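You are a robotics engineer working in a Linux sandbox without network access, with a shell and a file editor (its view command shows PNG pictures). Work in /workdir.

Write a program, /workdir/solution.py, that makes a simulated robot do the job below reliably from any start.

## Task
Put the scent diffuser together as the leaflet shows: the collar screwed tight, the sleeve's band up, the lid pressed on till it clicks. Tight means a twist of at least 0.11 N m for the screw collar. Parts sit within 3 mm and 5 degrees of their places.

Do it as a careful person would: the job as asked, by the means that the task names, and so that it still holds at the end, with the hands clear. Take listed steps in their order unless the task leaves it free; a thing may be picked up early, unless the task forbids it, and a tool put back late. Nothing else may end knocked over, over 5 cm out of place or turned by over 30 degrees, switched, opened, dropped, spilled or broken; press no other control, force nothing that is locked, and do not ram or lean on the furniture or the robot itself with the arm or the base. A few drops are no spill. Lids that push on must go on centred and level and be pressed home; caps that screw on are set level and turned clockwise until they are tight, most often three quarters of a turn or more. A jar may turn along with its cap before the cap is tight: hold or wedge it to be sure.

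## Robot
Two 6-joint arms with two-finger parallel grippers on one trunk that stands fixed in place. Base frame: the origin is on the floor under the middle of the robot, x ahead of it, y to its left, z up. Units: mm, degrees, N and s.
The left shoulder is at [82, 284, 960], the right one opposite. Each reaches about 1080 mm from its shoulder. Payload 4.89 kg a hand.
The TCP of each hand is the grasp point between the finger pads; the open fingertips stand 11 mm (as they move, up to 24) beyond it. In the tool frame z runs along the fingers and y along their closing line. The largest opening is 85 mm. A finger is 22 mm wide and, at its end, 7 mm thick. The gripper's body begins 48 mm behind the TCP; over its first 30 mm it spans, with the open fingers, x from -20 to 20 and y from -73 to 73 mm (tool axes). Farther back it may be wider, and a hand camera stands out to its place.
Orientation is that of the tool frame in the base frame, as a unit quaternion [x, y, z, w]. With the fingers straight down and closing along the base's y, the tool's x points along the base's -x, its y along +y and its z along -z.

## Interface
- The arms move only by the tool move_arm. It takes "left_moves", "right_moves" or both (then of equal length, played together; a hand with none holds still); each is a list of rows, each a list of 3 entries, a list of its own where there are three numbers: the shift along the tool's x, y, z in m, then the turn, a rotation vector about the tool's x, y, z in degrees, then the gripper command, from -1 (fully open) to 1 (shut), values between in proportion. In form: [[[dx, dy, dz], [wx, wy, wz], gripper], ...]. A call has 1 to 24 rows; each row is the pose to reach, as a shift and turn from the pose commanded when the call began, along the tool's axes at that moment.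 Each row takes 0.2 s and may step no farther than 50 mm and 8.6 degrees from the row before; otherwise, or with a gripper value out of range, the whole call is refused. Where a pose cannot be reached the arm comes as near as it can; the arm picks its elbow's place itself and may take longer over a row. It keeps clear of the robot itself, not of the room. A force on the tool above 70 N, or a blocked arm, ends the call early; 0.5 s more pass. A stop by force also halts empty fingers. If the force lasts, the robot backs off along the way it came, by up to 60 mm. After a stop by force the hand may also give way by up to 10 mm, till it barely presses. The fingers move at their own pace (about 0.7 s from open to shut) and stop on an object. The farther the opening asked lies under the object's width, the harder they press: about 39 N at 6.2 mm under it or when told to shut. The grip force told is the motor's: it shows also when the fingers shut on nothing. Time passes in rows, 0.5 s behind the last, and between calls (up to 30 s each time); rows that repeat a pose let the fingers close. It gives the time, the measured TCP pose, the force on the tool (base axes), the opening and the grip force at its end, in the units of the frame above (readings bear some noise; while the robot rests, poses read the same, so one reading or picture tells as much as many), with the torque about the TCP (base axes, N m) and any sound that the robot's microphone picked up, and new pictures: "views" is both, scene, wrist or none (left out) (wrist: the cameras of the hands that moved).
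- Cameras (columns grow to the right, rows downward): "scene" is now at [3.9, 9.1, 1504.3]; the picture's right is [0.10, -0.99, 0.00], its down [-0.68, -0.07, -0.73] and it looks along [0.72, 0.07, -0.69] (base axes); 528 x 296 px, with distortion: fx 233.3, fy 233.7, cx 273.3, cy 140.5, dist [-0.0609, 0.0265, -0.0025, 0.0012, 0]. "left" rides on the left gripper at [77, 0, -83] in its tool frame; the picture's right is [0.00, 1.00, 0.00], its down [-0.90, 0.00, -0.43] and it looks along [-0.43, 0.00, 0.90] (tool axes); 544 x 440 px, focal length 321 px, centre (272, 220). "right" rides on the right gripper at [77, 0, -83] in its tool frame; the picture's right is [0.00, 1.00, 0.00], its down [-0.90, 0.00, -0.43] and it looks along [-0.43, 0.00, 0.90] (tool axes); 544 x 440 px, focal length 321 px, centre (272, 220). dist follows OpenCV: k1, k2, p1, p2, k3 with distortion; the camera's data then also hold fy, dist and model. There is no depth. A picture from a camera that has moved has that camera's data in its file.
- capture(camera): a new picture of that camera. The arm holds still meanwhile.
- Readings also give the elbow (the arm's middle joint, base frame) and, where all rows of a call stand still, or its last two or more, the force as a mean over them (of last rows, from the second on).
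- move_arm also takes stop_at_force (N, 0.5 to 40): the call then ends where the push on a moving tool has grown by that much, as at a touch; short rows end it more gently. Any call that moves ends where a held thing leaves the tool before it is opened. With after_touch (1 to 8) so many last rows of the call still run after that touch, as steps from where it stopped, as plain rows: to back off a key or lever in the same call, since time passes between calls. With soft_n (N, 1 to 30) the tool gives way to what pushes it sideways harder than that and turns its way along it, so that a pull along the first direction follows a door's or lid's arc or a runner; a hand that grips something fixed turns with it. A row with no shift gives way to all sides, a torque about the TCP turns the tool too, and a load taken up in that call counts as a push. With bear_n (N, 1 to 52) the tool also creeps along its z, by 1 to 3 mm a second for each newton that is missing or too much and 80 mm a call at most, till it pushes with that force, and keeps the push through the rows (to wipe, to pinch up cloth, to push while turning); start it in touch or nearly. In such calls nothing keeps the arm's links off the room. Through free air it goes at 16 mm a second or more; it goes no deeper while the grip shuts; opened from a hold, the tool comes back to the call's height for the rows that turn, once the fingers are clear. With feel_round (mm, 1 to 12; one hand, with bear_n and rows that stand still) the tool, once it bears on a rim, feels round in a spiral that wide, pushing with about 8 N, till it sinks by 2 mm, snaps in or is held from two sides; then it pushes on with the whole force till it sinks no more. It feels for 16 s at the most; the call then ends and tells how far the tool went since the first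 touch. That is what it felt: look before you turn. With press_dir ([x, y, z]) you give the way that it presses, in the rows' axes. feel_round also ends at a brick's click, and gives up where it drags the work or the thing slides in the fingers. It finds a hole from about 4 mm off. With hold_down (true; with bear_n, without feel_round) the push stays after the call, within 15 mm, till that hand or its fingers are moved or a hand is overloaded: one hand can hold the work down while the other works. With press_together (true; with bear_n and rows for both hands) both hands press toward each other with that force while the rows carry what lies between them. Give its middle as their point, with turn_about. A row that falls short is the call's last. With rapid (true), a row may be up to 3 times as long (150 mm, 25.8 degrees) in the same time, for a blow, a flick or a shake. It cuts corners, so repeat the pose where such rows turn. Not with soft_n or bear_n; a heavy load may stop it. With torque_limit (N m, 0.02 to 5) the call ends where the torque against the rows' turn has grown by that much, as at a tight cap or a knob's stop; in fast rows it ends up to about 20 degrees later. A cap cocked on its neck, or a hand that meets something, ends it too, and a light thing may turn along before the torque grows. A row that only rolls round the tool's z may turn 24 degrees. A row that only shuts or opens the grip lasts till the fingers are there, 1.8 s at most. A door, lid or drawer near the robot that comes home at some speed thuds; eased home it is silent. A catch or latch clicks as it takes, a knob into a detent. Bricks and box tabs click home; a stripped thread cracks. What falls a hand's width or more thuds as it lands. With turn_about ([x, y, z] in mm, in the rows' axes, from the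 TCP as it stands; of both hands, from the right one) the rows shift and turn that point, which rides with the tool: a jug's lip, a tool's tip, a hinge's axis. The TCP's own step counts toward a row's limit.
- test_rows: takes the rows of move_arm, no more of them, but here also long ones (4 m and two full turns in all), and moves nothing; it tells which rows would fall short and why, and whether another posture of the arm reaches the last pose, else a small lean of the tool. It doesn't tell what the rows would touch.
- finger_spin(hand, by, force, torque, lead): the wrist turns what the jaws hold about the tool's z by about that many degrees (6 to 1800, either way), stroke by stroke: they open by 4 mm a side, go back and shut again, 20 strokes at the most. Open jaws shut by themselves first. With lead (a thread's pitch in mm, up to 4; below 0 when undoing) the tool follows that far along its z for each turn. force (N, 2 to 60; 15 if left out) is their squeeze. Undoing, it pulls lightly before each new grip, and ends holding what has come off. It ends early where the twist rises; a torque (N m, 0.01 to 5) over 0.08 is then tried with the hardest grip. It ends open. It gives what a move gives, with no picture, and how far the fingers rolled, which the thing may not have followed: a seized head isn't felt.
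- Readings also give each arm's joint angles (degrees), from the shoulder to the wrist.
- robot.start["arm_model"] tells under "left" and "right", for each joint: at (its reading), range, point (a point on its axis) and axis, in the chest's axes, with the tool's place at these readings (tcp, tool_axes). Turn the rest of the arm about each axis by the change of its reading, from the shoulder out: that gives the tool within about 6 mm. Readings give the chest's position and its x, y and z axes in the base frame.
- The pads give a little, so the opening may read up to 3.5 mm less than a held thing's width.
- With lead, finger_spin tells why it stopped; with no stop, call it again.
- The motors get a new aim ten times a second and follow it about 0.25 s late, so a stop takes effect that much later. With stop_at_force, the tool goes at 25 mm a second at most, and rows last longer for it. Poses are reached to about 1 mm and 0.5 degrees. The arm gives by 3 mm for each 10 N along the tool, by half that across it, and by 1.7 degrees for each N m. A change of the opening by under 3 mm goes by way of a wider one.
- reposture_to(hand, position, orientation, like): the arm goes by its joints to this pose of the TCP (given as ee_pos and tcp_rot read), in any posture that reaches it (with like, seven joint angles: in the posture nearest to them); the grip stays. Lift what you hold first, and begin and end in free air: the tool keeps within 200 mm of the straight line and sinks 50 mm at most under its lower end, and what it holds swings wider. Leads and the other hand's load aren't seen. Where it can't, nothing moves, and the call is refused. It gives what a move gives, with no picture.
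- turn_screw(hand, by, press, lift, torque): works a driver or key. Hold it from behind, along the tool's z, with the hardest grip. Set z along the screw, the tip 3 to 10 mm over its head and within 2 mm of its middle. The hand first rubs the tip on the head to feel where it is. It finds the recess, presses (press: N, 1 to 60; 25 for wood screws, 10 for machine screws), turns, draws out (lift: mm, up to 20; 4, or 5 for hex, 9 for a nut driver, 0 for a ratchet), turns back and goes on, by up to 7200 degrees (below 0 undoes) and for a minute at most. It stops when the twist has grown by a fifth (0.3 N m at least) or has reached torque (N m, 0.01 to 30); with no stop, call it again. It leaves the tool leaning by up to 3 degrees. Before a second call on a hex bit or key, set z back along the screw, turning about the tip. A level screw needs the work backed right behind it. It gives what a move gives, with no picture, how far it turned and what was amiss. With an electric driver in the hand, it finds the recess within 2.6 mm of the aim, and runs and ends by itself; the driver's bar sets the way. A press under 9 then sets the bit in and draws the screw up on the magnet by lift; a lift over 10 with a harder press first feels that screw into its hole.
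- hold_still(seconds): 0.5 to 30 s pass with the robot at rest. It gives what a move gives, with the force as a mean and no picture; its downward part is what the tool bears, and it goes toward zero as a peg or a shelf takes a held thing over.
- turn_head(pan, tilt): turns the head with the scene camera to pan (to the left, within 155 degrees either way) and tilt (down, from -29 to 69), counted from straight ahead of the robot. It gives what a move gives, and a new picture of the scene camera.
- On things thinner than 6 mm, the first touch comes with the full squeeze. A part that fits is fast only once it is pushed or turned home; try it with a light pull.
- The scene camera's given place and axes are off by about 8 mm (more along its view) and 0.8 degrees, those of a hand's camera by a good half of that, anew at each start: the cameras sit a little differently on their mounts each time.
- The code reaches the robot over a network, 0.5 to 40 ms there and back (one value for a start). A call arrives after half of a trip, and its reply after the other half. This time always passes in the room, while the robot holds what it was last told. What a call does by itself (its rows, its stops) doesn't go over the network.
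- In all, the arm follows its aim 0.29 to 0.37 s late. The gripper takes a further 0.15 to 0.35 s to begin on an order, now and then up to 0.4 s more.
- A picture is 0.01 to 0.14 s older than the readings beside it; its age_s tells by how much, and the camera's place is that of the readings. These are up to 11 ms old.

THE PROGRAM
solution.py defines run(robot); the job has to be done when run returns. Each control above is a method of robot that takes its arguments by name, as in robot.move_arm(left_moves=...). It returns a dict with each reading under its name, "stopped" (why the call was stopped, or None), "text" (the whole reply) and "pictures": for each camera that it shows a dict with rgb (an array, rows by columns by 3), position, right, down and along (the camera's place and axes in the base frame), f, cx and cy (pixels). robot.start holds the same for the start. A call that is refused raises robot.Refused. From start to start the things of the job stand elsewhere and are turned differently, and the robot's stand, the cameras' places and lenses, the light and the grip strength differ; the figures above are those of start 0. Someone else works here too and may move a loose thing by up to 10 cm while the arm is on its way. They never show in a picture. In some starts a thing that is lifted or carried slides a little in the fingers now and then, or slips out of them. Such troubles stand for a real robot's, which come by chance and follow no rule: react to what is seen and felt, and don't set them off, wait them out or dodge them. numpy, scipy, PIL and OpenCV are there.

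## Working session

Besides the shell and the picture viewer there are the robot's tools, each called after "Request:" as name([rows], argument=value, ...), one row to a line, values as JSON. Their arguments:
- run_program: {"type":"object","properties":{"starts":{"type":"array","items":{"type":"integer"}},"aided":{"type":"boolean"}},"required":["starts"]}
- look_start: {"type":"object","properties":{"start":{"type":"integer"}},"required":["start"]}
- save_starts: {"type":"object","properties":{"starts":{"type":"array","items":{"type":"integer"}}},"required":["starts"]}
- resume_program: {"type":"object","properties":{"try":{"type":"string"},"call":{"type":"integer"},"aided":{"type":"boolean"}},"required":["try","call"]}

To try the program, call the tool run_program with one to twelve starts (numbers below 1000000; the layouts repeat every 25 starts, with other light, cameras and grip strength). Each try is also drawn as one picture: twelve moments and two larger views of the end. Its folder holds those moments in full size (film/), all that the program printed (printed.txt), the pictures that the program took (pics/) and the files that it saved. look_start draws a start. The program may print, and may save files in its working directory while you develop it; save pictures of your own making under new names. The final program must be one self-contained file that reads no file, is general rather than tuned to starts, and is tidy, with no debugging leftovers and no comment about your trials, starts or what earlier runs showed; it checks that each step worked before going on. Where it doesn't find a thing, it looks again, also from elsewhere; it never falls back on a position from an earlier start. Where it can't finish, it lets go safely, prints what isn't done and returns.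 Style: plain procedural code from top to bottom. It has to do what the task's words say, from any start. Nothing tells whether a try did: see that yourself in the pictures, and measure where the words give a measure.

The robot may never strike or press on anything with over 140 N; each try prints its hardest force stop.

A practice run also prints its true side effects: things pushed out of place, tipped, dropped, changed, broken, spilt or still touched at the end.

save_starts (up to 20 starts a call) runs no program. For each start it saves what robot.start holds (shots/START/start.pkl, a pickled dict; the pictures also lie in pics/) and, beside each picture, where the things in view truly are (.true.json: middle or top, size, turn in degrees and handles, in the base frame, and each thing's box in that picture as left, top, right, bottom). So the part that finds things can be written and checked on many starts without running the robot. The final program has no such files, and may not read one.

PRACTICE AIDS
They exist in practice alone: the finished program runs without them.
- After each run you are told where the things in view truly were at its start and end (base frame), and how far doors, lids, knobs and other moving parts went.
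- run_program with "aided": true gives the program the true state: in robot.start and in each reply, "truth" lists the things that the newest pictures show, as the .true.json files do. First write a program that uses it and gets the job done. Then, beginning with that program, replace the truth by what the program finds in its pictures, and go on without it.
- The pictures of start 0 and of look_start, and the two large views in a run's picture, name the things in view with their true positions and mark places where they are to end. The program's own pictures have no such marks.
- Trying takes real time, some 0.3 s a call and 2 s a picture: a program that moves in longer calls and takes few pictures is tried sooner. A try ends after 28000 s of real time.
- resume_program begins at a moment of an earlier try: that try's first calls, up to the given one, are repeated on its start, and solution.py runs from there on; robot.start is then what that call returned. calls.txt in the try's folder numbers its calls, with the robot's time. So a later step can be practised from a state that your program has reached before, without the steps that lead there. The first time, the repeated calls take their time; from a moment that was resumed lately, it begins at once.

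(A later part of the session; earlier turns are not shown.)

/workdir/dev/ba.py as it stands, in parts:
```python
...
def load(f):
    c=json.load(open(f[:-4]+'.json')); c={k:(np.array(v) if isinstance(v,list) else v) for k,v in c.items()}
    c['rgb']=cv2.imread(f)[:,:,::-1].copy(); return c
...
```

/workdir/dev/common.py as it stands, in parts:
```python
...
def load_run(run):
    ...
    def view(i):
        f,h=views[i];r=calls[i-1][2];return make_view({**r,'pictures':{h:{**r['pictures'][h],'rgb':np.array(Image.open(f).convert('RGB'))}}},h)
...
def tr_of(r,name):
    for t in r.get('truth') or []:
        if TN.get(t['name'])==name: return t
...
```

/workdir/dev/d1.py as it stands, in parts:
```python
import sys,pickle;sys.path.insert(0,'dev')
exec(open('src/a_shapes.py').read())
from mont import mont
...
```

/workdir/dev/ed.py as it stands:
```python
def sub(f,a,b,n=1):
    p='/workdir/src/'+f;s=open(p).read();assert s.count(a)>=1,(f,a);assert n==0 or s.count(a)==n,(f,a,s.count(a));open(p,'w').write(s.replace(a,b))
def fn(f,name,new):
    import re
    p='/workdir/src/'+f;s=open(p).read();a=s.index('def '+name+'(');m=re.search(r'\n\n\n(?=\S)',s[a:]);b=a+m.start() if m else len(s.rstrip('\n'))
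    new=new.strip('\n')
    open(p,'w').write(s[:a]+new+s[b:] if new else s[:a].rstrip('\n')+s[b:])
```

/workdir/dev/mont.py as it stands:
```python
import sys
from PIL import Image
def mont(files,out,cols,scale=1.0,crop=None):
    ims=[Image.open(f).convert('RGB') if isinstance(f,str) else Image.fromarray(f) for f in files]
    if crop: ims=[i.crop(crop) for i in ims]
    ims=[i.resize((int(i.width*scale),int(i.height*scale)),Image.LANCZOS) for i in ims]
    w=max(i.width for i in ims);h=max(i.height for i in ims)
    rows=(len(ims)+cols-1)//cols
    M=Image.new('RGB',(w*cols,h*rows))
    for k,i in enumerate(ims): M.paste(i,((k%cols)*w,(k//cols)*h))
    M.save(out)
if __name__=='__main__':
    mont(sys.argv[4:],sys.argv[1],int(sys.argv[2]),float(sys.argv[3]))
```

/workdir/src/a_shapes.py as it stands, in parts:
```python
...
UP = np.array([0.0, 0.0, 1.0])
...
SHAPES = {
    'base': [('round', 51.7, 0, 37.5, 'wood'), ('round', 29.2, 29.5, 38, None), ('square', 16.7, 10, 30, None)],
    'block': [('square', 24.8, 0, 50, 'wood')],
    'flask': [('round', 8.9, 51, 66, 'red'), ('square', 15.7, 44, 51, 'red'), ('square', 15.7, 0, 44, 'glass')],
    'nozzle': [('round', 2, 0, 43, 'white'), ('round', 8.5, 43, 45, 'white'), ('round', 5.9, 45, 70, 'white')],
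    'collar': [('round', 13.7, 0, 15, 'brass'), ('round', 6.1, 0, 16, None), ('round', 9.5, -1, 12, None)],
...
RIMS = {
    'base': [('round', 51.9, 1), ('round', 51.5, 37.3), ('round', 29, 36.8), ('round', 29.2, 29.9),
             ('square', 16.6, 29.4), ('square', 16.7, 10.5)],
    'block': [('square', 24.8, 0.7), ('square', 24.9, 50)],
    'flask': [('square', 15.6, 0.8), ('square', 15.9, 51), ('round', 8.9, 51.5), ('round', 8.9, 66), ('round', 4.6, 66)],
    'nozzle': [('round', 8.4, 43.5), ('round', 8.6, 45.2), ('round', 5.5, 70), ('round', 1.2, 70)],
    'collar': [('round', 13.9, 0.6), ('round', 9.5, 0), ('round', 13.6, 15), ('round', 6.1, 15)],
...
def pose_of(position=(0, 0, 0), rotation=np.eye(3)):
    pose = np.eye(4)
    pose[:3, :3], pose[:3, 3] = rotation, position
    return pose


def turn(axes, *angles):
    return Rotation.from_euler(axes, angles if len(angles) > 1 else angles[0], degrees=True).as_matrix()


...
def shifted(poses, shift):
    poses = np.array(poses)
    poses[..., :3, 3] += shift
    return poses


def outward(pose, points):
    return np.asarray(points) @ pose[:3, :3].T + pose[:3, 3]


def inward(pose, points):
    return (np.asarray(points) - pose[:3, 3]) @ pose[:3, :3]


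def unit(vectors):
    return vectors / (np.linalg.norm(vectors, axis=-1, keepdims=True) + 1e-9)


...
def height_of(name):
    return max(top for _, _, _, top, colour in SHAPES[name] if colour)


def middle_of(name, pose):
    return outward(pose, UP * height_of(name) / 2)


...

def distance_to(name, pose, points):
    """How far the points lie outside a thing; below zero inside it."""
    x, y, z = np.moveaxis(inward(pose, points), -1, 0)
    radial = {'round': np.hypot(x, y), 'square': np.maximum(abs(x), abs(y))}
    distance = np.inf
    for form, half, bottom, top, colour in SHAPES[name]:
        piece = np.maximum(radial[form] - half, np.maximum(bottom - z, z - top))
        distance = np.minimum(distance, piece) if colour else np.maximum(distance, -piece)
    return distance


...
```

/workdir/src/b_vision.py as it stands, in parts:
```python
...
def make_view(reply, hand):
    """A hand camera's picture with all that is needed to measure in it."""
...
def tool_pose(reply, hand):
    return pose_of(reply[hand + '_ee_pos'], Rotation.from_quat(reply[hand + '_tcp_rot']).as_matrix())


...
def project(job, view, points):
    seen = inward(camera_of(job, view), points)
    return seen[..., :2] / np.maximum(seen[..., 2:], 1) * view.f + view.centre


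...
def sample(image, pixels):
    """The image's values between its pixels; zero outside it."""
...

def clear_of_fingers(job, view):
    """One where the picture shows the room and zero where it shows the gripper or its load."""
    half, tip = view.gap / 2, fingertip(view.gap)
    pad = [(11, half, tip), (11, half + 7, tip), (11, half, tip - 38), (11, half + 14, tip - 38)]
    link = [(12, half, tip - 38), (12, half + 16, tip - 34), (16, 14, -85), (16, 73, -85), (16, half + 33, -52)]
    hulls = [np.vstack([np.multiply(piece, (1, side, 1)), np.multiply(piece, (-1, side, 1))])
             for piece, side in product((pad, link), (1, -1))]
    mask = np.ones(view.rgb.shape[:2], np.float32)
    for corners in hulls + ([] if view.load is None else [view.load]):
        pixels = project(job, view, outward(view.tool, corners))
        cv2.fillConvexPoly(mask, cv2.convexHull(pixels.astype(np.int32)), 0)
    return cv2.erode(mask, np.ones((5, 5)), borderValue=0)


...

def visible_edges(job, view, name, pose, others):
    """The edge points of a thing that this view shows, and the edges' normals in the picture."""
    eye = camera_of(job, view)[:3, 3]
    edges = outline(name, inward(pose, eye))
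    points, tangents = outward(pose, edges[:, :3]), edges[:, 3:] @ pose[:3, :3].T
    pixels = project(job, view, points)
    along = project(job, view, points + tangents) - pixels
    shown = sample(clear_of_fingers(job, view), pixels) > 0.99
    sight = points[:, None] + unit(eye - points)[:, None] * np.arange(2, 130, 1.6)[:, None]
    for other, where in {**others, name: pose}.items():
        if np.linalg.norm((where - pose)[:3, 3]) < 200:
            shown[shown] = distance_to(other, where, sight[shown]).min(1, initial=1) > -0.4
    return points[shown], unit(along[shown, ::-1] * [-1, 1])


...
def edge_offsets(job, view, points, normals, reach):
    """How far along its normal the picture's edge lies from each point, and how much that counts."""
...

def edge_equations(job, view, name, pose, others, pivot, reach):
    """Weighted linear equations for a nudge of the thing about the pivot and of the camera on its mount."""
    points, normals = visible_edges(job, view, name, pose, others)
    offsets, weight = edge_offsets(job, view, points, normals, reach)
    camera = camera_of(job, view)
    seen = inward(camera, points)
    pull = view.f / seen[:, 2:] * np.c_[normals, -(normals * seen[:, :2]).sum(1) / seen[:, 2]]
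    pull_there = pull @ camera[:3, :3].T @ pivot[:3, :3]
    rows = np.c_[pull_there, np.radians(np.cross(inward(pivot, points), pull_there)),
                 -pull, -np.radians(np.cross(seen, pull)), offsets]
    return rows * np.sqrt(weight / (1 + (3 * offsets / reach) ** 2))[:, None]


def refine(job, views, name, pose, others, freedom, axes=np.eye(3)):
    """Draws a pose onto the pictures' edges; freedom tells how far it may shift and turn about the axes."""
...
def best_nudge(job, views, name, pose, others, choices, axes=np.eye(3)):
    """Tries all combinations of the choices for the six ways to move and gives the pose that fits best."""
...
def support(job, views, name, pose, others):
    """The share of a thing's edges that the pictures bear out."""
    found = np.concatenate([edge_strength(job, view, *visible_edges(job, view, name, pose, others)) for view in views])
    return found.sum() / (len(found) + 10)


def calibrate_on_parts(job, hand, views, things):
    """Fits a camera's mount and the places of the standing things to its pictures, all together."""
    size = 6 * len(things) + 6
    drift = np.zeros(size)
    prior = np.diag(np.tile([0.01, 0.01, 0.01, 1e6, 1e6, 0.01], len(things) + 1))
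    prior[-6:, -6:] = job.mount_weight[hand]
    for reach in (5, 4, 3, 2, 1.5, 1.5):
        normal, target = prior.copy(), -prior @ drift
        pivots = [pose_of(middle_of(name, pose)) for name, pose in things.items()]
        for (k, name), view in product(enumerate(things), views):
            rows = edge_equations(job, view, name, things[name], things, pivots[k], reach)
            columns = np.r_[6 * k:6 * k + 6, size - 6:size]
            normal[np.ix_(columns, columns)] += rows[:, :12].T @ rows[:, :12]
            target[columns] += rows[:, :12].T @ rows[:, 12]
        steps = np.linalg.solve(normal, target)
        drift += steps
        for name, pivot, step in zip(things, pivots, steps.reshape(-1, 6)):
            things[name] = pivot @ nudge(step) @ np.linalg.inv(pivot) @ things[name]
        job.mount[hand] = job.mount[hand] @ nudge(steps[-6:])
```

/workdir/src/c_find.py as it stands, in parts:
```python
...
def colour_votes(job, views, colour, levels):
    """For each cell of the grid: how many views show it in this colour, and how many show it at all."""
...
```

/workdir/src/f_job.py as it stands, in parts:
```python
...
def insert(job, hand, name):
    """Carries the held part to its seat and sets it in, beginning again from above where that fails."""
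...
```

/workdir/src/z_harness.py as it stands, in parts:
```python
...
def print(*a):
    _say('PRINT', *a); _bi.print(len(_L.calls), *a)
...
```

```bash
cd /workdir && sed -n '/plan_transfer flask/,/check_seat flask/p' runs/015_start26/log.txt | cut -c1-170; echo; sed -n '/plan_transfer lid/,$p' runs/015_start26/log.txt | cut -c1-170; echo; sed -n '/plan_transfer lid/,$p' runs/015_start27/log.txt | cut -c1-170
```

```text
 39   102 plan_transfer flask ('right', array([-22.,   0.])) 
 45   118 measure base [-1.   0.9 -0.7] lean 0.0/0 yaw 0.5 0.77 
 47   123 measure flask [ 0.3  0.4 -1.3] lean 0.0/0 yaw 0.7 0.81 
 50   131 pick_up flask [ 0.3  0.4 -1.3] lean 0.1/0 yaw -0.3 gap 31.9 
 53   136 measure base [-1.3  0.7 -0.9] lean 0.0/0 yaw 0.1 0.76 
 60   147    call right [859.4, -48.2, 814.4] F [0.8, -1.1, -0.7] T [-0.06, 0.01, 0.0] gap 31.9  the force on the tool changed by 
 62   157 !! TRUTH base moved [-6.  1.  0.] to [854.0, -48.0, 759.0] tilt 0 -> 0 down 
 62   157    call right [853.7, -48.1, 803.8] F [-1.4, 1.4, 2.1] T [0.01, 0.04, -0.04] gap 31.9  it sank and bears again, or is h {'bear_n': 8, 'feel_round': 3}
 62   157 insert flask off seat [-4.89  0.02 -0.92] 
 68   168 measure base [-0.5  0.9 -0.7] lean 0.0/0 yaw 1.1 0.77 
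 68   168 check_seat flask True off [ 0.43 -0.24  0.13] truth [-1.1  0.7 -0.3] lean 0.3/0 yaw -0.2 

258   558 plan_transfer lid ('left', array([345.,  10.])) 
263   573 measure base [-1.  -0.   0.2] lean 0.0/0 yaw 16.9 0.69 
266   579 measure lid [ 87.6 214.   -0.9] lean 0.0/0 0.60 
269   586 !! TRUTH block moved [-5.  1.  0.] to [854.0, 63.0, 765.0] tilt 0 -> 0 down 
269   586 PRINT Setback: the fingers did not close on the lid as they should
282   611 search lid [-1.6 -0.8  0.1] lean 0.0/0 0.58 (4s)
282   611 plan_transfer lid ('right', array([300.,   0.])) 
287   629 measure base [-0.8  0.5 -0.3] lean 0.0/0 yaw 7.9 0.74 
290   636 measure lid [-1.1  0.4  1. ] lean 0.0/0 0.72 
297   648 pick_up lid [-0.1  0.4 -0. ] lean 0.1/0 gap 55.1 
299   654 !! TRUTH lid slid [-0.2  0.8  4.2] to [854.0, -47.0, 897.0] tilt 0 -> 0 down [-0.01  0.    1.  ]
300   655 follow_slide lid True [-0.9 -0.9  1.6] lean 1.1/0 0.48 
300   655 measure base [-1.1  0.4 -0.9] lean 0.0/0 yaw 7.9 0.79 
302   658 measure base [-1.   0.4 -0.3] lean 0.0/0 yaw 7.9 0.79 
310   668    call right [853.2, -47.7, 893.8] F [0.4, 0.4, 0.2] T [-0.01, -0.01, 0.02] gap 54.3  the force on the tool changed by 
310   668 insert lid off seat [ 0.16 -0.09  1.79] 
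316   680 measure base [-1.2  0.5 -1.6] lean 0.0/0 yaw 16.9 0.77 
316   680 check_seat lid True off [0.75 0.62 1.52] truth [-0.4  0.1 -0.3] lean 0.2/0 
323   693    call right [854.4, -47.9, 912.1] F [-1.1, 0.1, 1.1] T [0.01, -0.02, 0.0] gap 0.0  the force on the tool changed by 
324   695    call right [854.1, -47.5, 910.7] F [-2.4, -0.5, 21.5] T [-0.02, 0.07, 0.03] gap 0.0 snap  {'bear_n': 22}
330   706 measure base [-1.   0.6 -2.1] lean 0.0/0 yaw 25.9 0.77 
330   706 check_seat lid False off [0.5  0.19 2.5 ] truth [-0.4  0.8  0.1] lean 0.2/0 
330   706 PRINT Setback: the lid has not clicked home
335   718    call right [853.6, -47.3, 911.0] F [0.8, 0.5, 0.6] T [-0.02, 0.05, 0.01] gap 0.0  the force on the tool changed by 
340   728 measure base [-1.   0.5 -2.3] lean 0.0/0 yaw -10.1 0.77 
340   728 check_seat lid False off [0.73 0.17 2.37] truth [-0.3  0.7 -0.2] lean 0.1/0 
340   728 PRINT Setback: the lid has not clicked home
349   744    call right [853.5, -46.9, 911.0] F [0.0, -0.4, 0.3] T [0.03, 0.01, -0.05] gap 0.0  the force on the tool changed by 
354   754 measure base [-0.9  0.5 -1.6] lean 0.0/0 yaw 7.9 0.77 
354   754 check_seat lid False off [0.41 0.1  2.39] truth [-0.5  0.6  0.5] lean 0.1/0 
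354   754 PRINT Setback: the lid has not clicked home
356   758 PRINT Not done: press
358   763 END cpu 40

222   470 plan_transfer lid ('right', array([29.,  0.])) 
225   476 measure lid [-1.3 -1.7  1.5] lean 0.0/0 0.65 
229   484 pick_up lid [-1.4 -0.4  0.5] lean 0.2/0 gap 55.2 
232   490 measure base [-1.  -0.7  0.8] lean 0.0/0 yaw 20.6 0.74 
239   500    call right [780.4, -31.4, 889.4] F [-0.4, -0.8, 1.5] T [0.0, -0.01, -0.05] gap 55.2  the force on the tool changed by 
239   500 insert lid off seat [-0.35 -0.16  1.3 ] 
240   502    call right [780.4, -31.4, 889.4] F [0.6, -0.4, -0.3] T [-0.01, 0.01, 0.02] gap 68.7 snap  
245   512 measure base [-1.2 -0.5  0.2] lean 0.0/0 yaw -42.4 0.78 
245   512 check_seat lid True off [ 0.13 -0.69 -0.23] truth [-1.  -1.2 -0.3] lean 0.1/0 
248   520    call right [781.1, -31.7, 912.2] F [-0.1, 0.6, 1.1] T [0.02, 0.0, -0.02] gap 0.2  the force on the tool changed by 
253   530 measure base [-1.2 -0.4  0.6] lean 0.0/0 yaw -24.4 0.78 
253   530 check_seat lid True off [ 0.2  -0.72  0.58] truth [-1.  -1.1 -0.1] lean 0.2/0 
255   536 END cpu 30
```

```bash
cd /workdir && cut -c1-170 runs/015_start29/log.txt | sed -n '8,60p'; echo;  sed -n '/plan_transfer collar/,$p' runs/015_start32/log.txt | cut -c1-170 | head -12
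```

```text
 32    83 calibrate_on_parts right [ 4.38 -2.19 -0.52 -0.1  -0.31  0.35] ba[-0.2  0.2 -0.8] bl[-0.5 -0.1 -0.4] sl[ 0.3 -0.6  0.3] fl[-0.5 -0.6  0.3] co[-0.1 -0.2  1.1] li
 43   109 calibrate_on_parts left [-0.15 -1.52  3.71  0.14  0.24 -0.02] ba[-0.3  1.1 -0.9] bl[-0.6  1.  -0. ] sl[0.5 0.4 0.2] fl[-0.8  0.6 -0.2] co[-0.2  1.2  0.7] li[-0.
 43   109 plan_transfer flask ('left', array([20.,  0.])) 
 47   119 measure base [-0.2  1.  -1.1] lean 0.0/0 yaw -0.3 0.73 
 49   123 measure flask [-0.1  0.7 -1.3] lean 0.0/0 yaw 0.1 0.79 
 52   130 pick_up flask [ 0.8  0.  -1.3] lean 0.2/0 yaw 0.3 gap 31.9 
 55   136 measure base [-0.5  1.  -0.6] lean 0.0/0 yaw -0.0 0.73 
 63   148    call left [737.1, -71.7, 821.6] F [0.1, 0.0, -0.6] T [0.0, -0.04, 0.0] gap 31.9  the force on the tool changed by 
 65   158 !! TRUTH base moved [-3.  4.  0.] to [734.0, -68.0, 759.0] tilt 0 -> 0 down 
 65   158    call left [733.8, -67.8, 804.2] F [0.3, -0.1, -0.6] T [0.01, -0.02, -0.02] gap 31.9  it sank and bears again, or is h {'bear_n': 8, 'feel_round': 3}
 65   158 insert flask off seat [-2.67  2.75 -0.43] 
 71   168 measure base [-0.9  0.4 -0.6] lean 0.0/0 yaw 1.6 0.71 
 71   168 check_seat flask True off [-0.18  0.52 -0.58] truth [-0.   1.9 -0.9] lean 1.3/0 yaw 2.6 
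 71   168 plan_transfer nozzle ('left', array([345.,  20.])) 
 73   173 measure nozzle [-2.1  1.   2.1] lean 0.0/0 0.66 
 76   180 pick_up nozzle [-2.   1.1  2.1] lean 0.2/0 gap 11.8 
 79   187 measure base [-1.   0.4 -0.5] lean 0.0/0 yaw -0.5 0.65 
 91   205    call left [727.9, -64.5, 850.8] F [-0.1, 0.1, -0.2] T [0.02, 0.03, -0.01] gap 11.8  the force on the tool changed by 
 92   206 follow_slide nozzle True [ -4.3   2.8 -22.6] lean 6.9/0 0.47 
 95   211 follow_slide nozzle True [ 3.6 -1.9 -4.5] lean 15.1/7 0.69 
 95   211 measure base [-0.7  0.2 -0.9] lean 0.0/0 yaw -0.1 0.71 
 97   214 follow_slide nozzle False [ 4.  -2.4 -2.9] lean 0.2/8 0.66 
 97   214 measure base [-0.9  0.4 -0.8] lean 0.0/0 yaw -1.3 0.64 
103   222 follow_slide nozzle False [ 4.  -2.2 -3.4] lean 0.3/8 0.66 
109   232    call left [717.0, -57.3, 855.6] F [0.7, -1.2, 2.2] T [-0.05, -0.07, 0.01] gap 11.8  the force on the tool changed by 
110   233 follow_slide nozzle False [ 3.6 -2.3 -3.3] lean 0.3/9 0.43 
111   250    call left [715.8, -58.6, 855.0] F [2.8, 0.2, 7.7] T [-0.05, -0.17, 0.01] gap 11.8   {'bear_n': 8, 'feel_round': 3}
114   254 follow_slide nozzle True [ 5.  -2.5 -2.9] lean 7.8/10 0.72 
114   254 measure base [-1.   0.2 -0.8] lean 0.0/0 yaw -0.1 0.64 
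116   257 follow_slide nozzle False [ 4.1 -2.9 -3.8] lean 0.1/3 0.72 
116   257 measure base [-0.9  0.5 -0.7] lean 0.0/0 yaw -1.1 0.64 
118   260 follow_slide nozzle False [ 4.3 -2.8 -3.1] lean 0.1/3 0.75 
119   262    call left [719.9, -58.9, 893.3] F [-0.4, 1.0, 0.8] T [-0.03, -0.03, -0.01] gap 11.8  the force on the tool changed by 
120   263 follow_slide nozzle False [ 4.1 -3.1 -3.4] lean 0.1/3 0.75 
121   273    call left [723.6, -62.1, 850.6] F [0.1, 0.0, 2.2] T [-0.01, -0.04, -0.01] gap 11.8  it sank and bears again, or is h {'bear_n': 8, 'feel_round': 3}
124   277 follow_slide nozzle False [ 5.1 -3.1 -3.3] lean 0.5/1 0.72 
124   277 measure base [-1.   0.8 -0.5] lean 0.0/0 yaw -1.6 0.66 
127   281 follow_slide nozzle False [ 5.2 -3.6 -4. ] lean 0.3/1 0.75 
128   283    call left [721.5, -59.6, 893.2] F [0.1, 0.7, 0.9] T [-0.05, -0.02, -0.02] gap 11.8  the force on the tool changed by 
129   284 follow_slide nozzle False [ 4.4 -3.7 -3.6] lean 0.3/1 0.75 
130   293    call left [724.3, -59.2, 856.1] F [0.5, -0.9, 1.6] T [-0.02, -0.03, 0.01] gap 11.8  it sank and bears again, or is h {'bear_n': 8, 'feel_round': 3}
130   293 PRINT Setback: the nozzle does not go in
142   316 search nozzle [458.4 401.5 -58.4] lean 92.6/0 0.60 
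142   316 plan_transfer nozzle None 
142   316 PRINT Setback: no hand can bring the nozzle to its place
144   321 plan_transfer nozzle None 
144   321 PRINT Setback: no hand can bring the nozzle to its place
146   324 PRINT Not done: nozzle, collar, tighten, sleeve, lid, press
147   328 END cpu 27

104   235 plan_transfer collar ('right', array([30.,  5.])) 
111   253 measure base [-0.8 -1.2 -0.6] lean 0.0/0 yaw 1.0 0.78 
113   257 measure collar [ 0.1 -0.7 -0.6] lean 0.0/0 0.81 
118   266 pick_up collar [-0.8  0.2 -1.6] lean 0.1/0 gap 28.0 
118   266 PRINT Setback: there is no free way for the hand
132   292 search collar [-0.5 -0.3  0.2] lean 0.0/0 0.84 
132   292 plan_transfer collar ('right', array([30.,  5.])) 
134   299 measure collar [ 0.3 -0.1 -1. ] lean 0.0/0 0.81 
137   305 pick_up collar [ 0.2 -0.  -2. ] lean 0.0/0 gap 27.9 
137   305 PRINT Setback: there is no free way for the hand
150   330 search collar [ 0.2 -0.5 -0.4] lean 0.0/0 0.85 
150   330 plan_transfer collar ('right', array([30.,  5.])) 
```

```bash
cd /workdir && for d in runs/015*; do echo "$d: $(grep ' search ' $d/log.txt | head -7 | sed -E 's/.*search //; s/lean [^ ]*//; s/yaw [^ ]*//; s/\([0-9]+s\)//; s/ +/ /g' | tr '\n' '|')"; done; cat > dev/e1.py <<'E'
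exec(open('dev/common.py').read())
R=load_run('015_start27')
for i in list(range(237,242))+[248,249,255]:
    r=R.calls[i-1][2]; print(i,r['clock'],r['right_ee_pos'],r.get('heard'),[(tr_of(r,n) or {}).get('foot_top_z') for n in ('lid','sleeve')])
print(R.calls[239][2]['text'][-300:])
R=load_run('015_start28')
for i in list(range(250,266)):
    r=R.calls[i-1][2]; print(i,r['clock'],r.get('heard'),[(tr_of(r,n) or {}).get('foot_top_z') for n in ('lid','sleeve')])
E
python3 dev/e1.py
```

```text
runs/015_start26: base [-1.5 1.3 -0. ] 0.80 |block [-1.6 0.7 0.4] 0.71 |sleeve [-4.8 4.2 3.4] 0.79 |flask [-0.5 0.6 0.1] 0.80 |collar [-1. 1.3 1.1] 0.87 |lid [ 84.3 217.2 -0.3] 0.67 |nozzle None False |
runs/015_start27: base [ 0.2 -0.3 -1.5] 0.78 |block [ 1.6 -0.9 -2.1] 0.60 |sleeve [-0.2 -0.9 -0.6] 0.88 |flask [ 0.3 -0.5 -1.4] 0.80 |collar [ 0.1 0.1 -0.2] 0.92 |lid [-0.1 -0.4 -0.6] 0.73 |nozzle [ 1.4 -0.7 -1.6] 0.76 |
runs/015_start28: base [-1.6 0. -0.4] 0.79 |block [-1. 0.4 0.2] 0.65 |sleeve [-0.9 -0.1 0.7] 0.92 |flask [-1.2 0.6 0.5] 0.81 |collar [-1.5 -1.1 0.9] 0.91 |lid [-1.6 0.2 1.4] 0.72 |nozzle [-1.3 0.2 0.8] 0.82 |
runs/015_start29: base [-0.6 1. -1.3] 0.77 |block [-0.2 1.1 -1.6] 0.60 |sleeve [ 0.1 0.5 -0.2] 0.86 |flask [-1.3 0.6 -1.1] 0.77 |collar [-0.2 1.3 -0.6] 0.90 |lid [-0.2 0.9 -0.8] 0.70 |nozzle [-0.7 0.9 -0.9] 0.77 |
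runs/015_start30: base [ 1.8 0.1 -1.5] 0.80 |block [ 2.9 0.9 -0.8] 0.73 |sleeve [2. 1.4 0.8] 0.82 |flask [ 1.3 0.3 -0.3] 0.83 |collar [ 2.2 0.5 -2. ] 0.91 |lid [ 2. 0.1 -1.9] 0.73 |nozzle [2.9 1.4 0.1] 0.68 |
runs/015_start32: base [ 0.1 -0.9 -1.4] 0.78 |block [-3.3 -1.8 -0.8] 0.69 |sleeve [ 0.4 -0.7 0. ] 0.87 |flask [-0.3 0.1 -0.6] 0.83 |collar [ 0.5 -0.1 -0. ] 0.86 |lid [ 0.6 -0.4 -0.8] 0.72 |nozzle [ 0.4 -0.4 -0.4] 0.73 |
runs/015_start33: base [ 0.1 1.1 -0. ] 0.77 |block [ 0.9 1. -0.1] 0.63 |sleeve [0.3 0.8 1.4] 0.83 |flask [-0.3 0.7 0.2] 0.78 |collar [0.7 0.5 1.2] 0.92 |lid [0.2 0.4 1.3] 0.72 |nozzle [0.6 1.2 0.2] 0.72 |
runs/015_start34: base [-0.4 1.1 -0.7] 0.80 |block [-0.6 0.8 -0.6] 0.68 |sleeve [-0.2 0.4 0.5] 0.88 |flask [-0.9 0.7 -0.3] 0.82 |collar [-1. 1. -0.] 0.79 |lid [-0.5 0.3 -0.3] 0.74 |nozzle [-0.8 1. 0.5] 0.83 |
237 496.4 [781.1, -30.9, 897.9] None [[868.0, 897.0], [770.0, 865.0]]
238 497.5 [781.1, -30.9, 897.8] None [[868.0, 897.0], [770.0, 865.0]]
239 500.1 [780.4, -31.4, 889.4] None [[859.0, 888.0], [770.0, 865.0]]
240 501.6 [780.4, -31.4, 889.4] snap [[859.0, 888.0], [770.0, 865.0]]
241 503.9 [780.8, -30.6, 959.6] None [[859.0, 888.0], [770.0, 865.0]]
248 519.9 [781.1, -31.7, 912.2] None [[859.0, 888.0], [770.0, 865.0]]
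249 521.8 [781.1, -32.6, 933.0] None [[859.0, 888.0], [770.0, 865.0]]
255 535.6 [430.2, -430.2, 1120.1] None [[859.0, 888.0], [770.0, 865.0]]
ght_joint angles: [18.9, 50.3, 0.0, 54.5, 105.1, 89.9, 2.2]
right_elbow: [368.3, -307.6, 1228.7]
right joints allow a turn about the tool's z of: [170.0, -170.0]
chest position: [-0.0, 0.1, 960.0]
chest axes: [[1.0, 0.0, 0.0], [0.0, 1.0, 0.0], [0.0, 0.0, 1.0]]
head pan, tilt: [1.3, 44.0]
heard: snap
250 497.1 None [[859.0, 888.0], [770.0, 865.0]]
251 499.3 None [[859.0, 888.0], [770.0, 865.0]]
252 502.0 None [[859.0, 888.0], [770.0, 865.0]]
253 502.8 None [[859.0, 888.0], [770.0, 865.0]]
254 506.4 None [[859.0, 888.0], [770.0, 865.0]]
255 507.3 None [[859.0, 888.0], [770.0, 865.0]]
256 510.3 None [[859.0, 888.0], [770.0, 865.0]]
257 511.3 None [[859.0, 888.0], [770.0, 865.0]]
258 512.3 None [[859.0, 888.0], [770.0, 865.0]]
259 513.4 None [[859.0, 888.0], [770.0, 865.0]]
260 514.4 None [[859.0, 888.0], [770.0, 865.0]]
261 515.4 None [[859.0, 888.0], [770.0, 865.0]]
262 519.6 None [[859.0, 888.0], [770.0, 865.0]]
263 521.8 snap [[858.0, 887.0], [770.0, 865.0]]
264 523.6 None [[858.0, 887.0], [770.0, 865.0]]
265 524.7 None [[858.0, 887.0], [770.0, 865.0]]
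```

```bash
cd /workdir && cat > dev/e1.py <<'E'
exec(open('dev/common.py').read())
for run,name in (('013_start2','flask'),('015_start26','lid'),('015_start34','flask'),('015_start34','collar')):
    R=load_run(run); print(run); n=0
    for i,(nn,k,r,st) in enumerate(R.calls,1):
        if st and st['held']==name and nn=='move_arm' and n<4:
            n+=1;h='left' if 'left_moves' in k else 'right';t=tr_of(r,name);T=tool_pose(r,h)
            print(' ',i,r['clock'],T[:3,3],'in hand',t and inward(T,t['centre']).round(1),t and (t['tilt'],t['yaw']),'down',-T[2,:3],'gap',r[h+'_finger_gap'],r[h+'_finger_force'],len(k[h+'_moves']),(r['stopped'] or '')[:120])
            if r['stopped']: break
E
python3 dev/e1.py
```

```text
013_start2
  59 137.7 [694.  -83.  794.4] in hand [ 1.5  0.1 21.4] (0, 138.0) down [ 0. -0.  1.] gap 31.9 36.6 1 
  60 139.8 [694.1 -82.2 846.1] in hand [ 1.4  0.3 21.1] (0, 138.0) down [ 0. -0.  1.] gap 31.9 36.7 7 
  61 142.3 [784.6 -29.9 845.9] in hand [ 8.4  0.6 34.9] (1, 132.0) down [0. 0. 1.] gap 31.9 36.9 9 
  62 143.3 [784.7 -30.2 845.9] in hand [ 8.3  0.9 34.9] (1, 132.0) down [0. 0. 1.] gap 31.9 36.7 1 
015_start26
  298 650.9 [ 783.  -154.4  918.9] in hand [-0.6 -0.3 15.9] (0, -90.0) down [-0. -0.  1.] gap 55.1 24.9 10 
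  299 654.4 [853.5 -47.6 917.1] in hand [-0.8  0.5 20.1] (0, -14.0) down [-0.01  0.    1.  ] gap 54.3 22.8 14 
  300 655.3 [853.5 -47.8 917.2] in hand [-0.8  0.7 20.2] (0, -14.0) down [-0.01  0.    1.  ] gap 54.3 23.0 1 
  301 656.7 [854.6 -47.2 921.9] in hand [-0.6  0.1 19.9] (0, -14.0) down [-0.01  0.    1.  ] gap 54.3 23.1 2 
015_start34
  52 134.3 [ 806.6 -189.4  855.9] in hand [ 6.6 -9.4 82.9] (0, -89.0) down [-0. -0.  1.] gap 0.1 18.7 7 stopped in row 7 (right hand): the held thing left the tool; the commanded pose is now the measured one
015_start34
  124 275.6 [ 847.  -265.1  892.2] in hand [-0.   0.1 19.2] (0, -27.0) down [-0.  0.  1.] gap 28.0 27.0 10 
  125 277.8 [ 829.6 -157.5  893.3] in hand [-19.7 -80.2 145.9] (0, -19.0) down [-0. -0.  1.] gap 0.3 23.1 18 stopped in row 8 (right hand): the held thing left the tool; the commanded pose is now the measured one
```

```bash
cd /workdir && cat > dev/e5.py <<'E'
exec(open('dev/common.py').read())
import collections
D=[]
for run in sorted(glob.glob('runs/01[3-9]_start*')+glob.glob('runs/0[2-9]*_start*')):
    R=load_run(run[5:]); ref=None
    for i,(n,k,r,st) in enumerate(R.calls,1):
        if not st or not st['held']: ref=None; continue
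        h='left' if 'left_moves' in k else 'right';t=tr_of(r,st['held'])
        if t is None: continue
        c=inward(tool_pose(r,h),t['centre'])
        if ref is None: ref=(st['grasp'],c)
        if i in R.views and R.views[i][1]==h:
            d=c-ref[1]; d[1]=0; slid=np.linalg.norm(d)>2.8
            g=shifted(ref[0],d*slid)
            j=R.job(i); j.room=None; j.reply=None
            D.append((run[5:],i,st['held'],j,R.views[i],r,g,slid))
pickle.dump(D,open('dev/inhand.pkl','wb')); print(collections.Counter(d[2] for d in D), sum(d[-1] for d in D))
E
python3 dev/e5.py; cat > dev/e6.py <<'E'
exec(open('dev/common.py').read())
D=pickle.load(open('dev/inhand.pkl','rb'))
def vw(fh,r):
    f,h=fh;return make_view({**r,'pictures':{h:{**r['pictures'][h],'rgb':np.array(Image.open(f).convert('RGB'))}}},h)
res={}
for run,i,name,job,fh,r,g,slid in D:
    v=vw(fh,r);axes=v.tool[:3,:3];old=v.tool@g
    wide,near=np.arange(-18,18.1,1),np.arange(-2,2.1,.5)
    new=best_nudge(job,[v],name,old,{},[wide,[0],wide,[0],[0],[0]],axes)
    new=best_nudge(job,[v],name,new,{},[near,near[2:-2],near,[0],[0],[0]],axes)
    new=refine(job,[v],name,new,{},[3,.5,3,0,0,0],axes)
    d=(new-old)[:3,3]@axes
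    res.setdefault(name,[]).append((run[4:],i,d,support(job,[v],name,old,{}),support(job,[v],name,new,{})))
for name,L in res.items():
    E=np.array([l[2] for l in L]);print(name,len(L),'median',np.median(E,0),'p90',np.percentile(abs(E),90,axis=0),'sup',np.percentile([l[3] for l in L],[0,10,50]))
    for l in L:
        if np.linalg.norm(l[2])>3.5: print('   ',l[0],l[1],l[2].round(1),'%.2f %.2f'%l[3:])
E
python3 dev/e6.py
```

```text
Counter({'nozzle': 41, 'flask': 32, 'collar': 21, 'sleeve': 15, 'lid': 13}) 4
flask 32 median [-0.23  0.05 -0.75] p90 [1.   0.96 1.31] sup [0.45 0.54 0.66]
nozzle 41 median [-2.88  0.42  3.71] p90 [ 9.56  0.87 10.45] sup [0.33 0.43 0.61]
    start0 95 [-9.8  0.4 10.8] 0.51 0.59
    start0 101 [-9.6  0.7 10.4] 0.46 0.59
    start0 110 [-3.   0.6  2.6] 0.41 0.58
    start0 116 [-2.9  0.7  2.6] 0.44 0.64
    start6 114 [-3.1  0.7  2.8] 0.57 0.64
    start26 105 [-3.3 -0.1  2.1] 0.52 0.68
    start26 111 [-8.3 -0.1  8.2] 0.58 0.73
    start27 84 [-5.5 -0.3  5.9] 0.58 0.59
    start27 90 [-5.8 -0.3  6.5] 0.61 0.67
    start28 83 [-4.6 -0.3  5.3] 0.70 0.69
    start28 86 [-5.4 -0.1  6. ] 0.69 0.68
    start29 79 [-5.3 -0.3  6.8] 0.65 0.72
    start29 85 [-5.5  0.1  7.1] 0.66 0.71
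    start29 92 [18.   0.9 17. ] 0.38 0.47
    start29 95 [-5.6  0.5  7.3] 0.71 0.73
    start29 103 [-5.3  0.4  7. ] 0.67 0.71
    start29 110 [12.7  1.1 18.3] 0.44 0.51
    start29 114 [-1.9 -0.1  3.7] 0.65 0.73
    start29 116 [-2.2  0.5  3.1] 0.67 0.71
    start29 118 [-2.8  0.3  4.2] 0.69 0.75
    start29 120 [-5.9  0.6  7.6] 0.71 0.73
    start29 124 [-5.9  0.7  7.4] 0.70 0.73
    start29 127 [-5.4  0.2  6.7] 0.71 0.75
    start29 129 [-5.2  0.4  6.6] 0.70 0.75
    start30 83 [-2.9 -0.3  2.8] 0.67 0.70
    start30 85 [-2.5 -0.4  2.6] 0.68 0.72
    start32 92 [-9.7 -0.3  9.8] 0.63 0.73
    start32 95 [-3.1 -0.   2.9] 0.71 0.72
    start34 99 [ 8.4  0.3 16.9] 0.33 0.31
collar 21 median [ 0.51  0.14 -1.14] p90 [1.15 1.02 1.98] sup [0.49 0.54 0.64]
sleeve 15 median [0.13 0.45 0.09] p90 [1.45 1.09 2.8 ] sup [0.43 0.48 0.62]
lid 13 median [-0.38  0.62  0.54] p90 [0.9  0.94 1.01] sup [0.39 0.45 0.51]
```

```bash
cd /workdir && cat > dev/e7.py <<'E'
exec(open('dev/common.py').read())
D=pickle.load(open('dev/inhand.pkl','rb'))
def vw(fh,r):
    f,h=fh;return make_view({**r,'pictures':{h:{**r['pictures'][h],'rgb':np.array(Image.open(f).convert('RGB'))}}},h)
ims=[]
for run,i,name,job,fh,r,g,slid in D:
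    if (run[4:],i) in (('start27',84),('start32',92),('start26',111),('start28',83)):
        v=vw(fh,r);P=v.tool@g
        c=project(job,v,outward(P,UP*45));o=(c-[35,80]).astype(int);Z=5
        im=np.array(Image.fromarray((255*(v.rgb/255)**.65).astype(np.uint8)).crop((*o,*(o+[70,170]))).resize((70*Z,170*Z),Image.BICUBIC))
        for u in project(job,v,visible_edges(job,v,name,P,{})[0]):
            q=((u-o+.5)*Z-.5).round().astype(int)
            if 0<=q[0]<im.shape[1]-1 and 0<=q[1]<im.shape[0]-1: im[q[1]:q[1]+2,q[0]:q[0]+2]=(0,255,0)
        ims.append(im[::-1,::-1].copy())
mont(ims,'dev/o.png',4)
E
python3 dev/e7.py
```

```text
(no output)
```

View /workdir/dev/o.png

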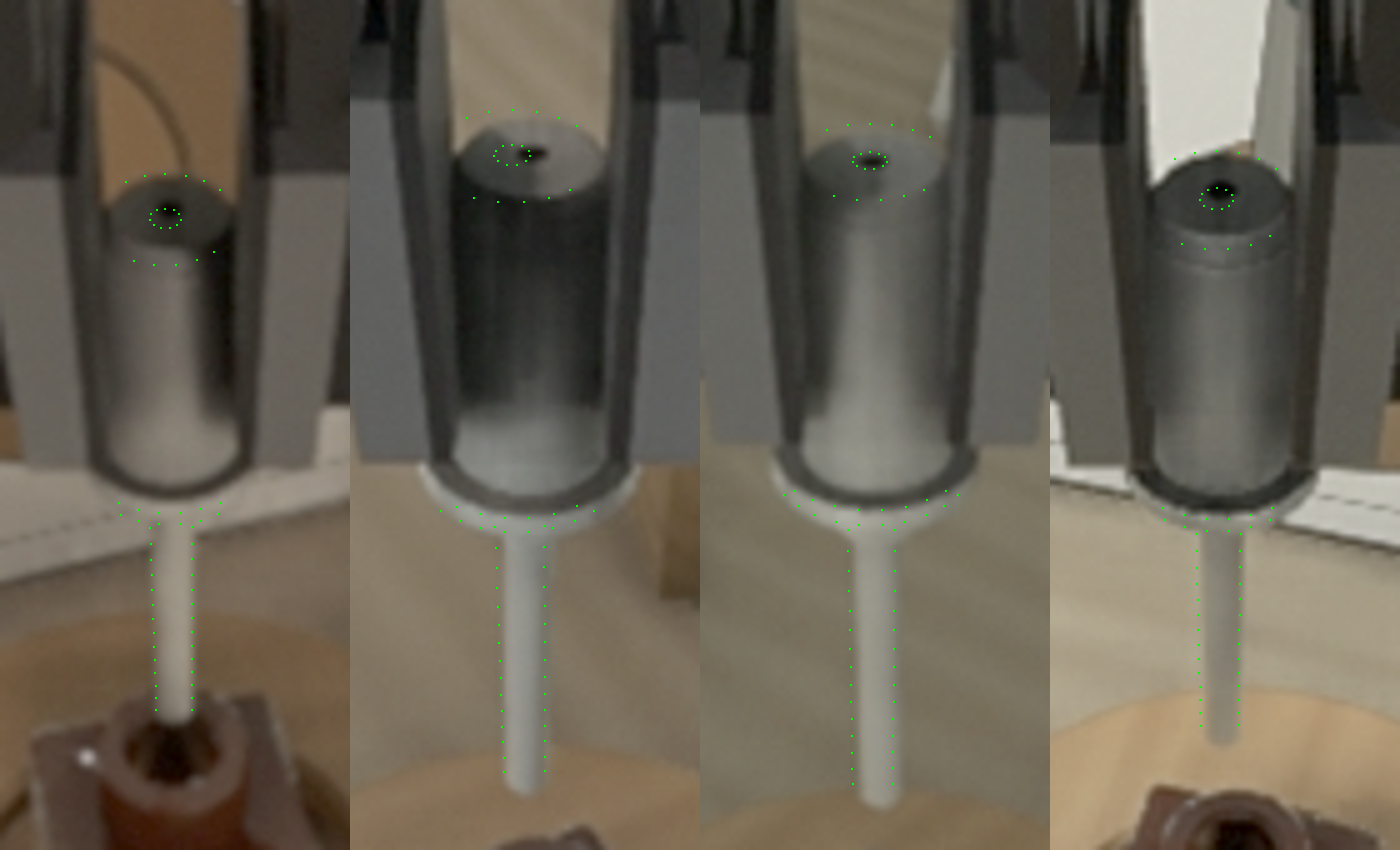

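```bash
cd /workdir && cat > dev/e8.py <<'E'
exec(open('dev/common.py').read())
D=pickle.load(open('dev/inhand.pkl','rb'))
def vw(fh,r):
    f,h=fh;return make_view({**r,'pictures':{h:{**r['pictures'][h],'rgb':np.array(Image.open(f).convert('RGB'))}}},h)
S=[[job,vw(fh,r),g] for run,i,name,job,fh,r,g,slid in D if name=='nozzle' and run[4:]!='start29']
RIMS['nozzle']=[('round',8.4,43.5),('round',8.5,45.2),('round',5.9,45.2),('round',5.0,70),('round',1.0,70),('round',1.7,0.3)]
SHAPES['nozzle'][0]=('round',1.75,0,43,'white')
for it in range(3):
    rows={k:[] for k in range(7)}
    for s in S:
        job,v,g=s;P=refine(job,[v],'nozzle',v.tool@g,{},[.3,.5,.3,.5,0,0],v.tool[:3,:3])
        pts,nrm=visible_edges(job,v,'nozzle',P,{});off,w=edge_offsets(job,v,pts,nrm,1.5);loc=inward(P,pts);rad=np.hypot(*loc[:,:2].T)
        dr=((project(job,v,pts+(unit(loc*[1,1,0])@P[:3,:3].T))-project(job,v,pts))*nrm).sum(1);dz=((project(job,v,pts+P[:3,2])-project(job,v,pts))*nrm).sum(1)
        for k,(f,r_,z) in enumerate(RIMS['nozzle']):
            m=(abs(rad-r_)<.01)&(abs(loc[:,2]-z)<.01);rows[k].append(np.c_[dr,dz,off,w][m])
        m=(abs(rad-SHAPES['nozzle'][0][1])<.01)&(loc[:,2]>1)&(loc[:,2]<42);rows[6].append(np.c_[dr,dz,off,w][m])
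    for k in rows:
        A=np.vstack(rows[k]);W=A[:,3:4];x=np.linalg.solve((A[:,:2]*W).T@A[:,:2]+20*np.eye(2),(A[:,:2]*W).T@A[:,2])
        if k<6: f,r_,z=RIMS['nozzle'][k];RIMS['nozzle'][k]=(f,round(r_+x[0],2),round(z+x[1],2))
        else: SHAPES['nozzle'][0]=('round',round(SHAPES['nozzle'][0][1]+x[0],2),0,43,'white')
        if it==2: print(k,len(A),'w %.2f'%W.mean(),x)
print([(float(a),float(b)) for _,a,b in RIMS['nozzle']],SHAPES['nozzle'][0])
E
python3 dev/e8.py
```

```text
0 218 w 0.60 [0.04 0.02]
1 169 w 0.95 [0.01 0.01]
2 194 w 0.87 [-0.04 -0.02]
3 380 w 0.80 [-0.02 -0.  ]
4 270 w 0.88 [0.   0.03]
5 270 w 0.75 [0.06 0.21]
6 798 w 0.60 [0.01 0.  ]
[(8.5, 43.2), (8.39, 45.18), (6.03, 45.14), (4.68, 70.08), (1.03, 70.33), (2.12, 1.17)] ('round', np.float64(1.85), 0, 43, 'white')
```

```bash
cd /workdir && cat > dev/e4.py <<'E'
import sys; sys.path.insert(0,'/workdir/dev')
from ed import *
sub('a_shapes.py',"[('round', 8.4, 43.5), ('round', 8.6, 45.2), ('round', 5.5, 70), ('round', 1.2, 70)],","[('round', 1.8, 0.5), ('round', 8.5, 43.2), ('round', 8.4, 45.2), ('round', 6, 45.2),\n               ('round', 4.7, 70), ('round', 1, 70.2)],")
sub('a_shapes.py',"('round', 2, 0, 43, 'white')","('round', 1.85, 0, 43, 'white')")
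E
python3 dev/e4.py; python3 dev/e6.py
```

```text
flask 32 median [-0.23  0.05 -0.75] p90 [1.   0.96 1.31] sup [0.45 0.54 0.66]
nozzle 41 median [-0.27  0.37  0.63] p90 [2.73 0.75 4.52] sup [0.39 0.48 0.64]
    start29 92 [-1.3  0.6  3.2] 0.39 0.52
    start29 114 [-6.5 -0.4  8.7] 0.63 0.71
    start29 116 [-3.6  0.3  5. ] 0.66 0.75
    start29 118 [-3.5  0.1  5.2] 0.70 0.76
    start29 120 [-2.7  0.5  4.5] 0.68 0.79
    start34 99 [ 7.9  0.4 18.3] 0.41 0.31
collar 21 median [ 0.51  0.14 -1.14] p90 [1.15 1.02 1.98] sup [0.49 0.54 0.64]
sleeve 15 median [0.13 0.45 0.09] p90 [1.45 1.09 2.8 ] sup [0.43 0.48 0.62]
lid 13 median [-0.38  0.62  0.54] p90 [0.9  0.94 1.01] sup [0.39 0.45 0.51]
```

```bash
cd /workdir && cat > dev/e7.py <<'E'
exec(open('dev/common.py').read())
D=pickle.load(open('dev/inhand.pkl','rb'))
def vw(fh,r):
    f,h=fh;return make_view({**r,'pictures':{h:{**r['pictures'][h],'rgb':np.array(Image.open(f).convert('RGB'))}}},h)
ims=[]
for run,i,name,job,fh,r,g,slid in D:
    if (run[4:],i) in (('start29',114),('start29',92),('start34',99),('start29',85),('start34',93)):
        v=vw(fh,r);P=v.tool@g;print(run,i,middle_of(name,g),inward(v.tool,tr_of(r,name)['centre']))
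        c=project(job,v,outward(P,UP*45));o=(c-[35,80]).astype(int);Z=4
        im=np.array(Image.fromarray((255*(v.rgb/255)**.65).astype(np.uint8)).crop((*o,*(o+[70,170]))).resize((70*Z,170*Z),Image.BICUBIC))
        for u in project(job,v,visible_edges(job,v,name,P,{})[0]):
            q=((u-o+.5)*Z-.5).round().astype(int)
            if 0<=q[0]<im.shape[1]-1 and 0<=q[1]<im.shape[0]-1: im[q[1]:q[1]+2,q[0]:q[0]+2]=(0,255,0)
        ims.append(im[::-1,::-1].copy())
mont(ims,'dev/o.png',5)
E
python3 dev/e7.py
```

```text
015_start29 85 [ 8.34  0.   39.81] [ 6.67 -0.36 42.51]
015_start29 92 [ 8.34  0.   39.81] [ 6.91  0.19 43.05]
015_start29 114 [ 8.34  0.   39.81] [ 6.02 -0.73 42.73]
015_start34 99 [-0.21  0.   37.82] [-0.38  0.49 38.3 ]
```

View /workdir/dev/o.png

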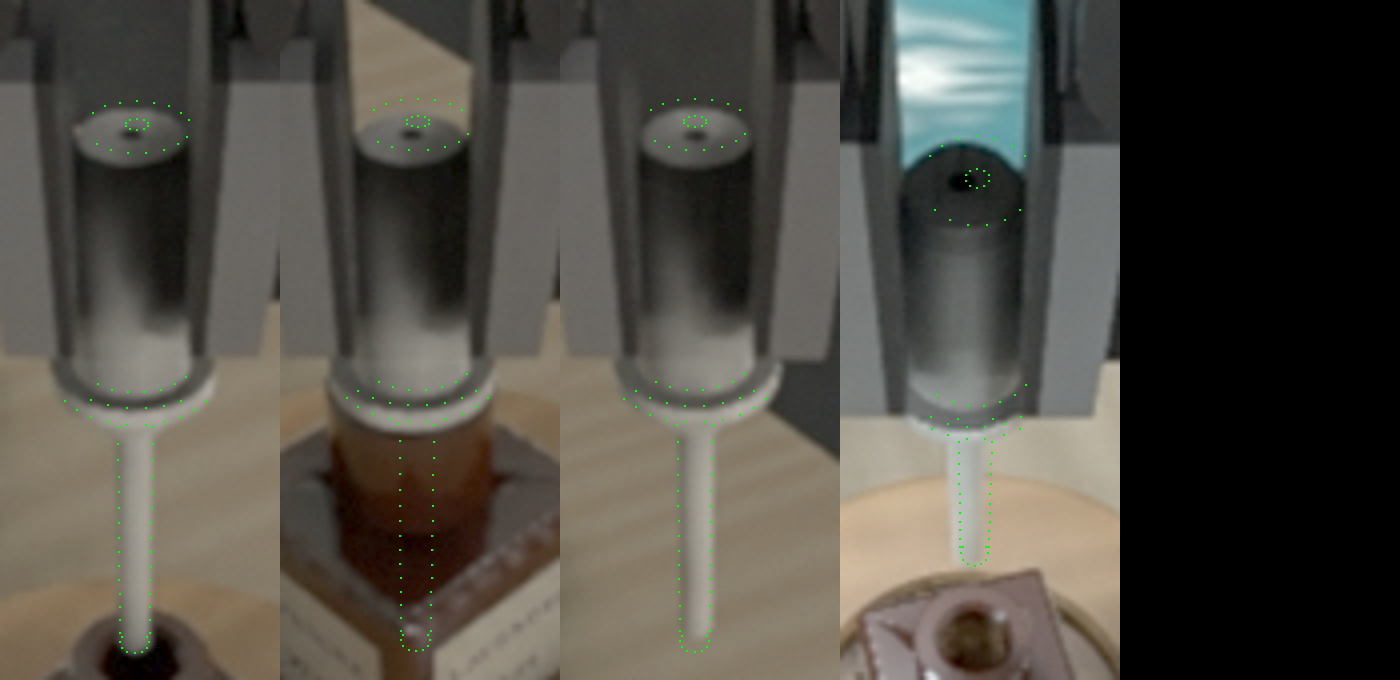

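```bash
cd /workdir && cp -r src dev/src_v1 && cat > dev/e4.py <<'E'
import sys,re; sys.path.insert(0,'/workdir/dev')
from ed import *
# shapes
sub('a_shapes.py',"'block': [('square', 24.8, 0, 50, 'wood')],","'block': [('square', 24.8, 0, 50, 'wood'), ('round', 3, 5, 51, None)],")
sub('a_shapes.py',"('square', 15.7, 0, 44, 'glass')],","('square', 15.7, 0, 44, 'glass'),\n              ('round', 4.4, 5, 67, None)],")
fn('a_shapes.py','without','''def scene(job, **assumed):
    """The poses of all things whose places are known or assumed. Mounted parts go along with the base."""
    things = {**job.things, **assumed}
    mounted = {name: things['base'] @ place for name, place in job.mounted.items() if 'base' in things}
    return {**mounted, **things}
''')
sub('a_shapes.py','''def distance_to(''','''def flipped(name, pose):
    """The pose with the thing's two ends swapped."""
    return pose @ pose_of(UP * height_of(name), turn('x', 180))


def distance_to(''')
p='/workdir/src/b_vision.py';s=open(p).read()
s=s.replace(', pose, others, ',', pose, ').replace(', pose, others)',', pose)').replace('things[name], things, pivots','things[name], pivots')
s=s.replace("{**others, name: pose}.items()","scene(job, **{name: pose}).items()")
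s=s.replace("def clear_of_fingers(job, view):","def clear_of_fingers(job, view, with_load=True):")
s=s.replace("hulls + ([] if view.load is None else [view.load])","hulls + ([view.load] if with_load and view.load is not None else [])")
s=s.replace("sample(clear_of_fingers(job, view), pixels)","sample(clear_of_fingers(job, view, name != job.held), pixels)")
s=s.replace("def calibrate_on_parts(job, hand, views, things):","def calibrate_on_parts(job, hand, views):")
s=s.replace("    size = 6 * len(things) + 6\n","    things = job.things\n    size = 6 * len(things) + 6\n")
open(p,'w').write(s)
E
python3 dev/e4.py && cat > dev/e1.py <<'E'
exec(open('dev/common.py').read())
for s in range(25):
    st=pickle.load(open(f'shots/{s}/start.pkl','rb')); print(s,st['left_ee_pos'][2],st['right_ee_pos'][2],end=' | ')
print()
for run in sorted(glob.glob('runs/01[45]_start*')):
    R=load_run(run[5:]); ids=[i for i in sorted(R.views)][:10]; V=[R.view(i) for i in ids]
    job=R.job(50); job.table=740-80
    out=[]
    for vs in (V[:5],V):
        shown,seen=colour_votes(job,vs,'table',41)
        d=(shown*(seen-shown)).sum((1,2))/(seen*(seen-1)).clip(0).sum((1,2))
        out.append((660+4*int(d.argmin()),round(float(d.min()/np.median(d)),2)))
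    print(run,out)
E
python3 dev/e1.py
```

```text
0 1056.1 1053.0 | 1 1096.1 1065.5 | 2 1070.2 1021.1 | 3 1051.5 997.5 | 4 1063.9 1097.0 | 5 1001.9 1013.6 | 6 990.7 1008.4 | 7 1037.7 1016.8 | 8 1021.2 1001.8 | 9 1000.2 1083.9 | 10 1003.2 1082.1 | 11 1090.6 1068.2 | 12 1053.8 1084.0 | 13 998.4 1068.4 | 14 1071.2 1028.8 | 15 998.7 1061.6 | 16 995.4 1022.2 | 17 1081.0 1040.9 | 18 1063.1 1077.7 | 19 1081.1 1033.2 | 20 1016.0 1012.8 | 21 989.5 1035.5 | 22 1008.2 1072.8 | 23 1071.8 990.3 | 24 1023.2 1087.6 | 
runs/014_start0 [(744, 0.45), (744, 0.65)]
runs/014_start2 [(744, 0.5), (748, 0.55)]
runs/014_start6 [(744, 0.41), (744, 0.43)]
runs/015_start26 [(740, 0.49), (744, 0.51)]
runs/015_start27 [(744, 0.45), (744, 0.48)]
runs/015_start28 [(744, 0.55), (748, 0.55)]
runs/015_start29 [(756, 0.53), (752, 0.53)]
runs/015_start30 [(744, 0.55), (744, 0.56)]
runs/015_start32 [(744, 0.54), (744, 0.56)]
runs/015_start33 [(744, 0.46), (744, 0.48)]
runs/015_start34 [(744, 0.54), (744, 0.54)]
```

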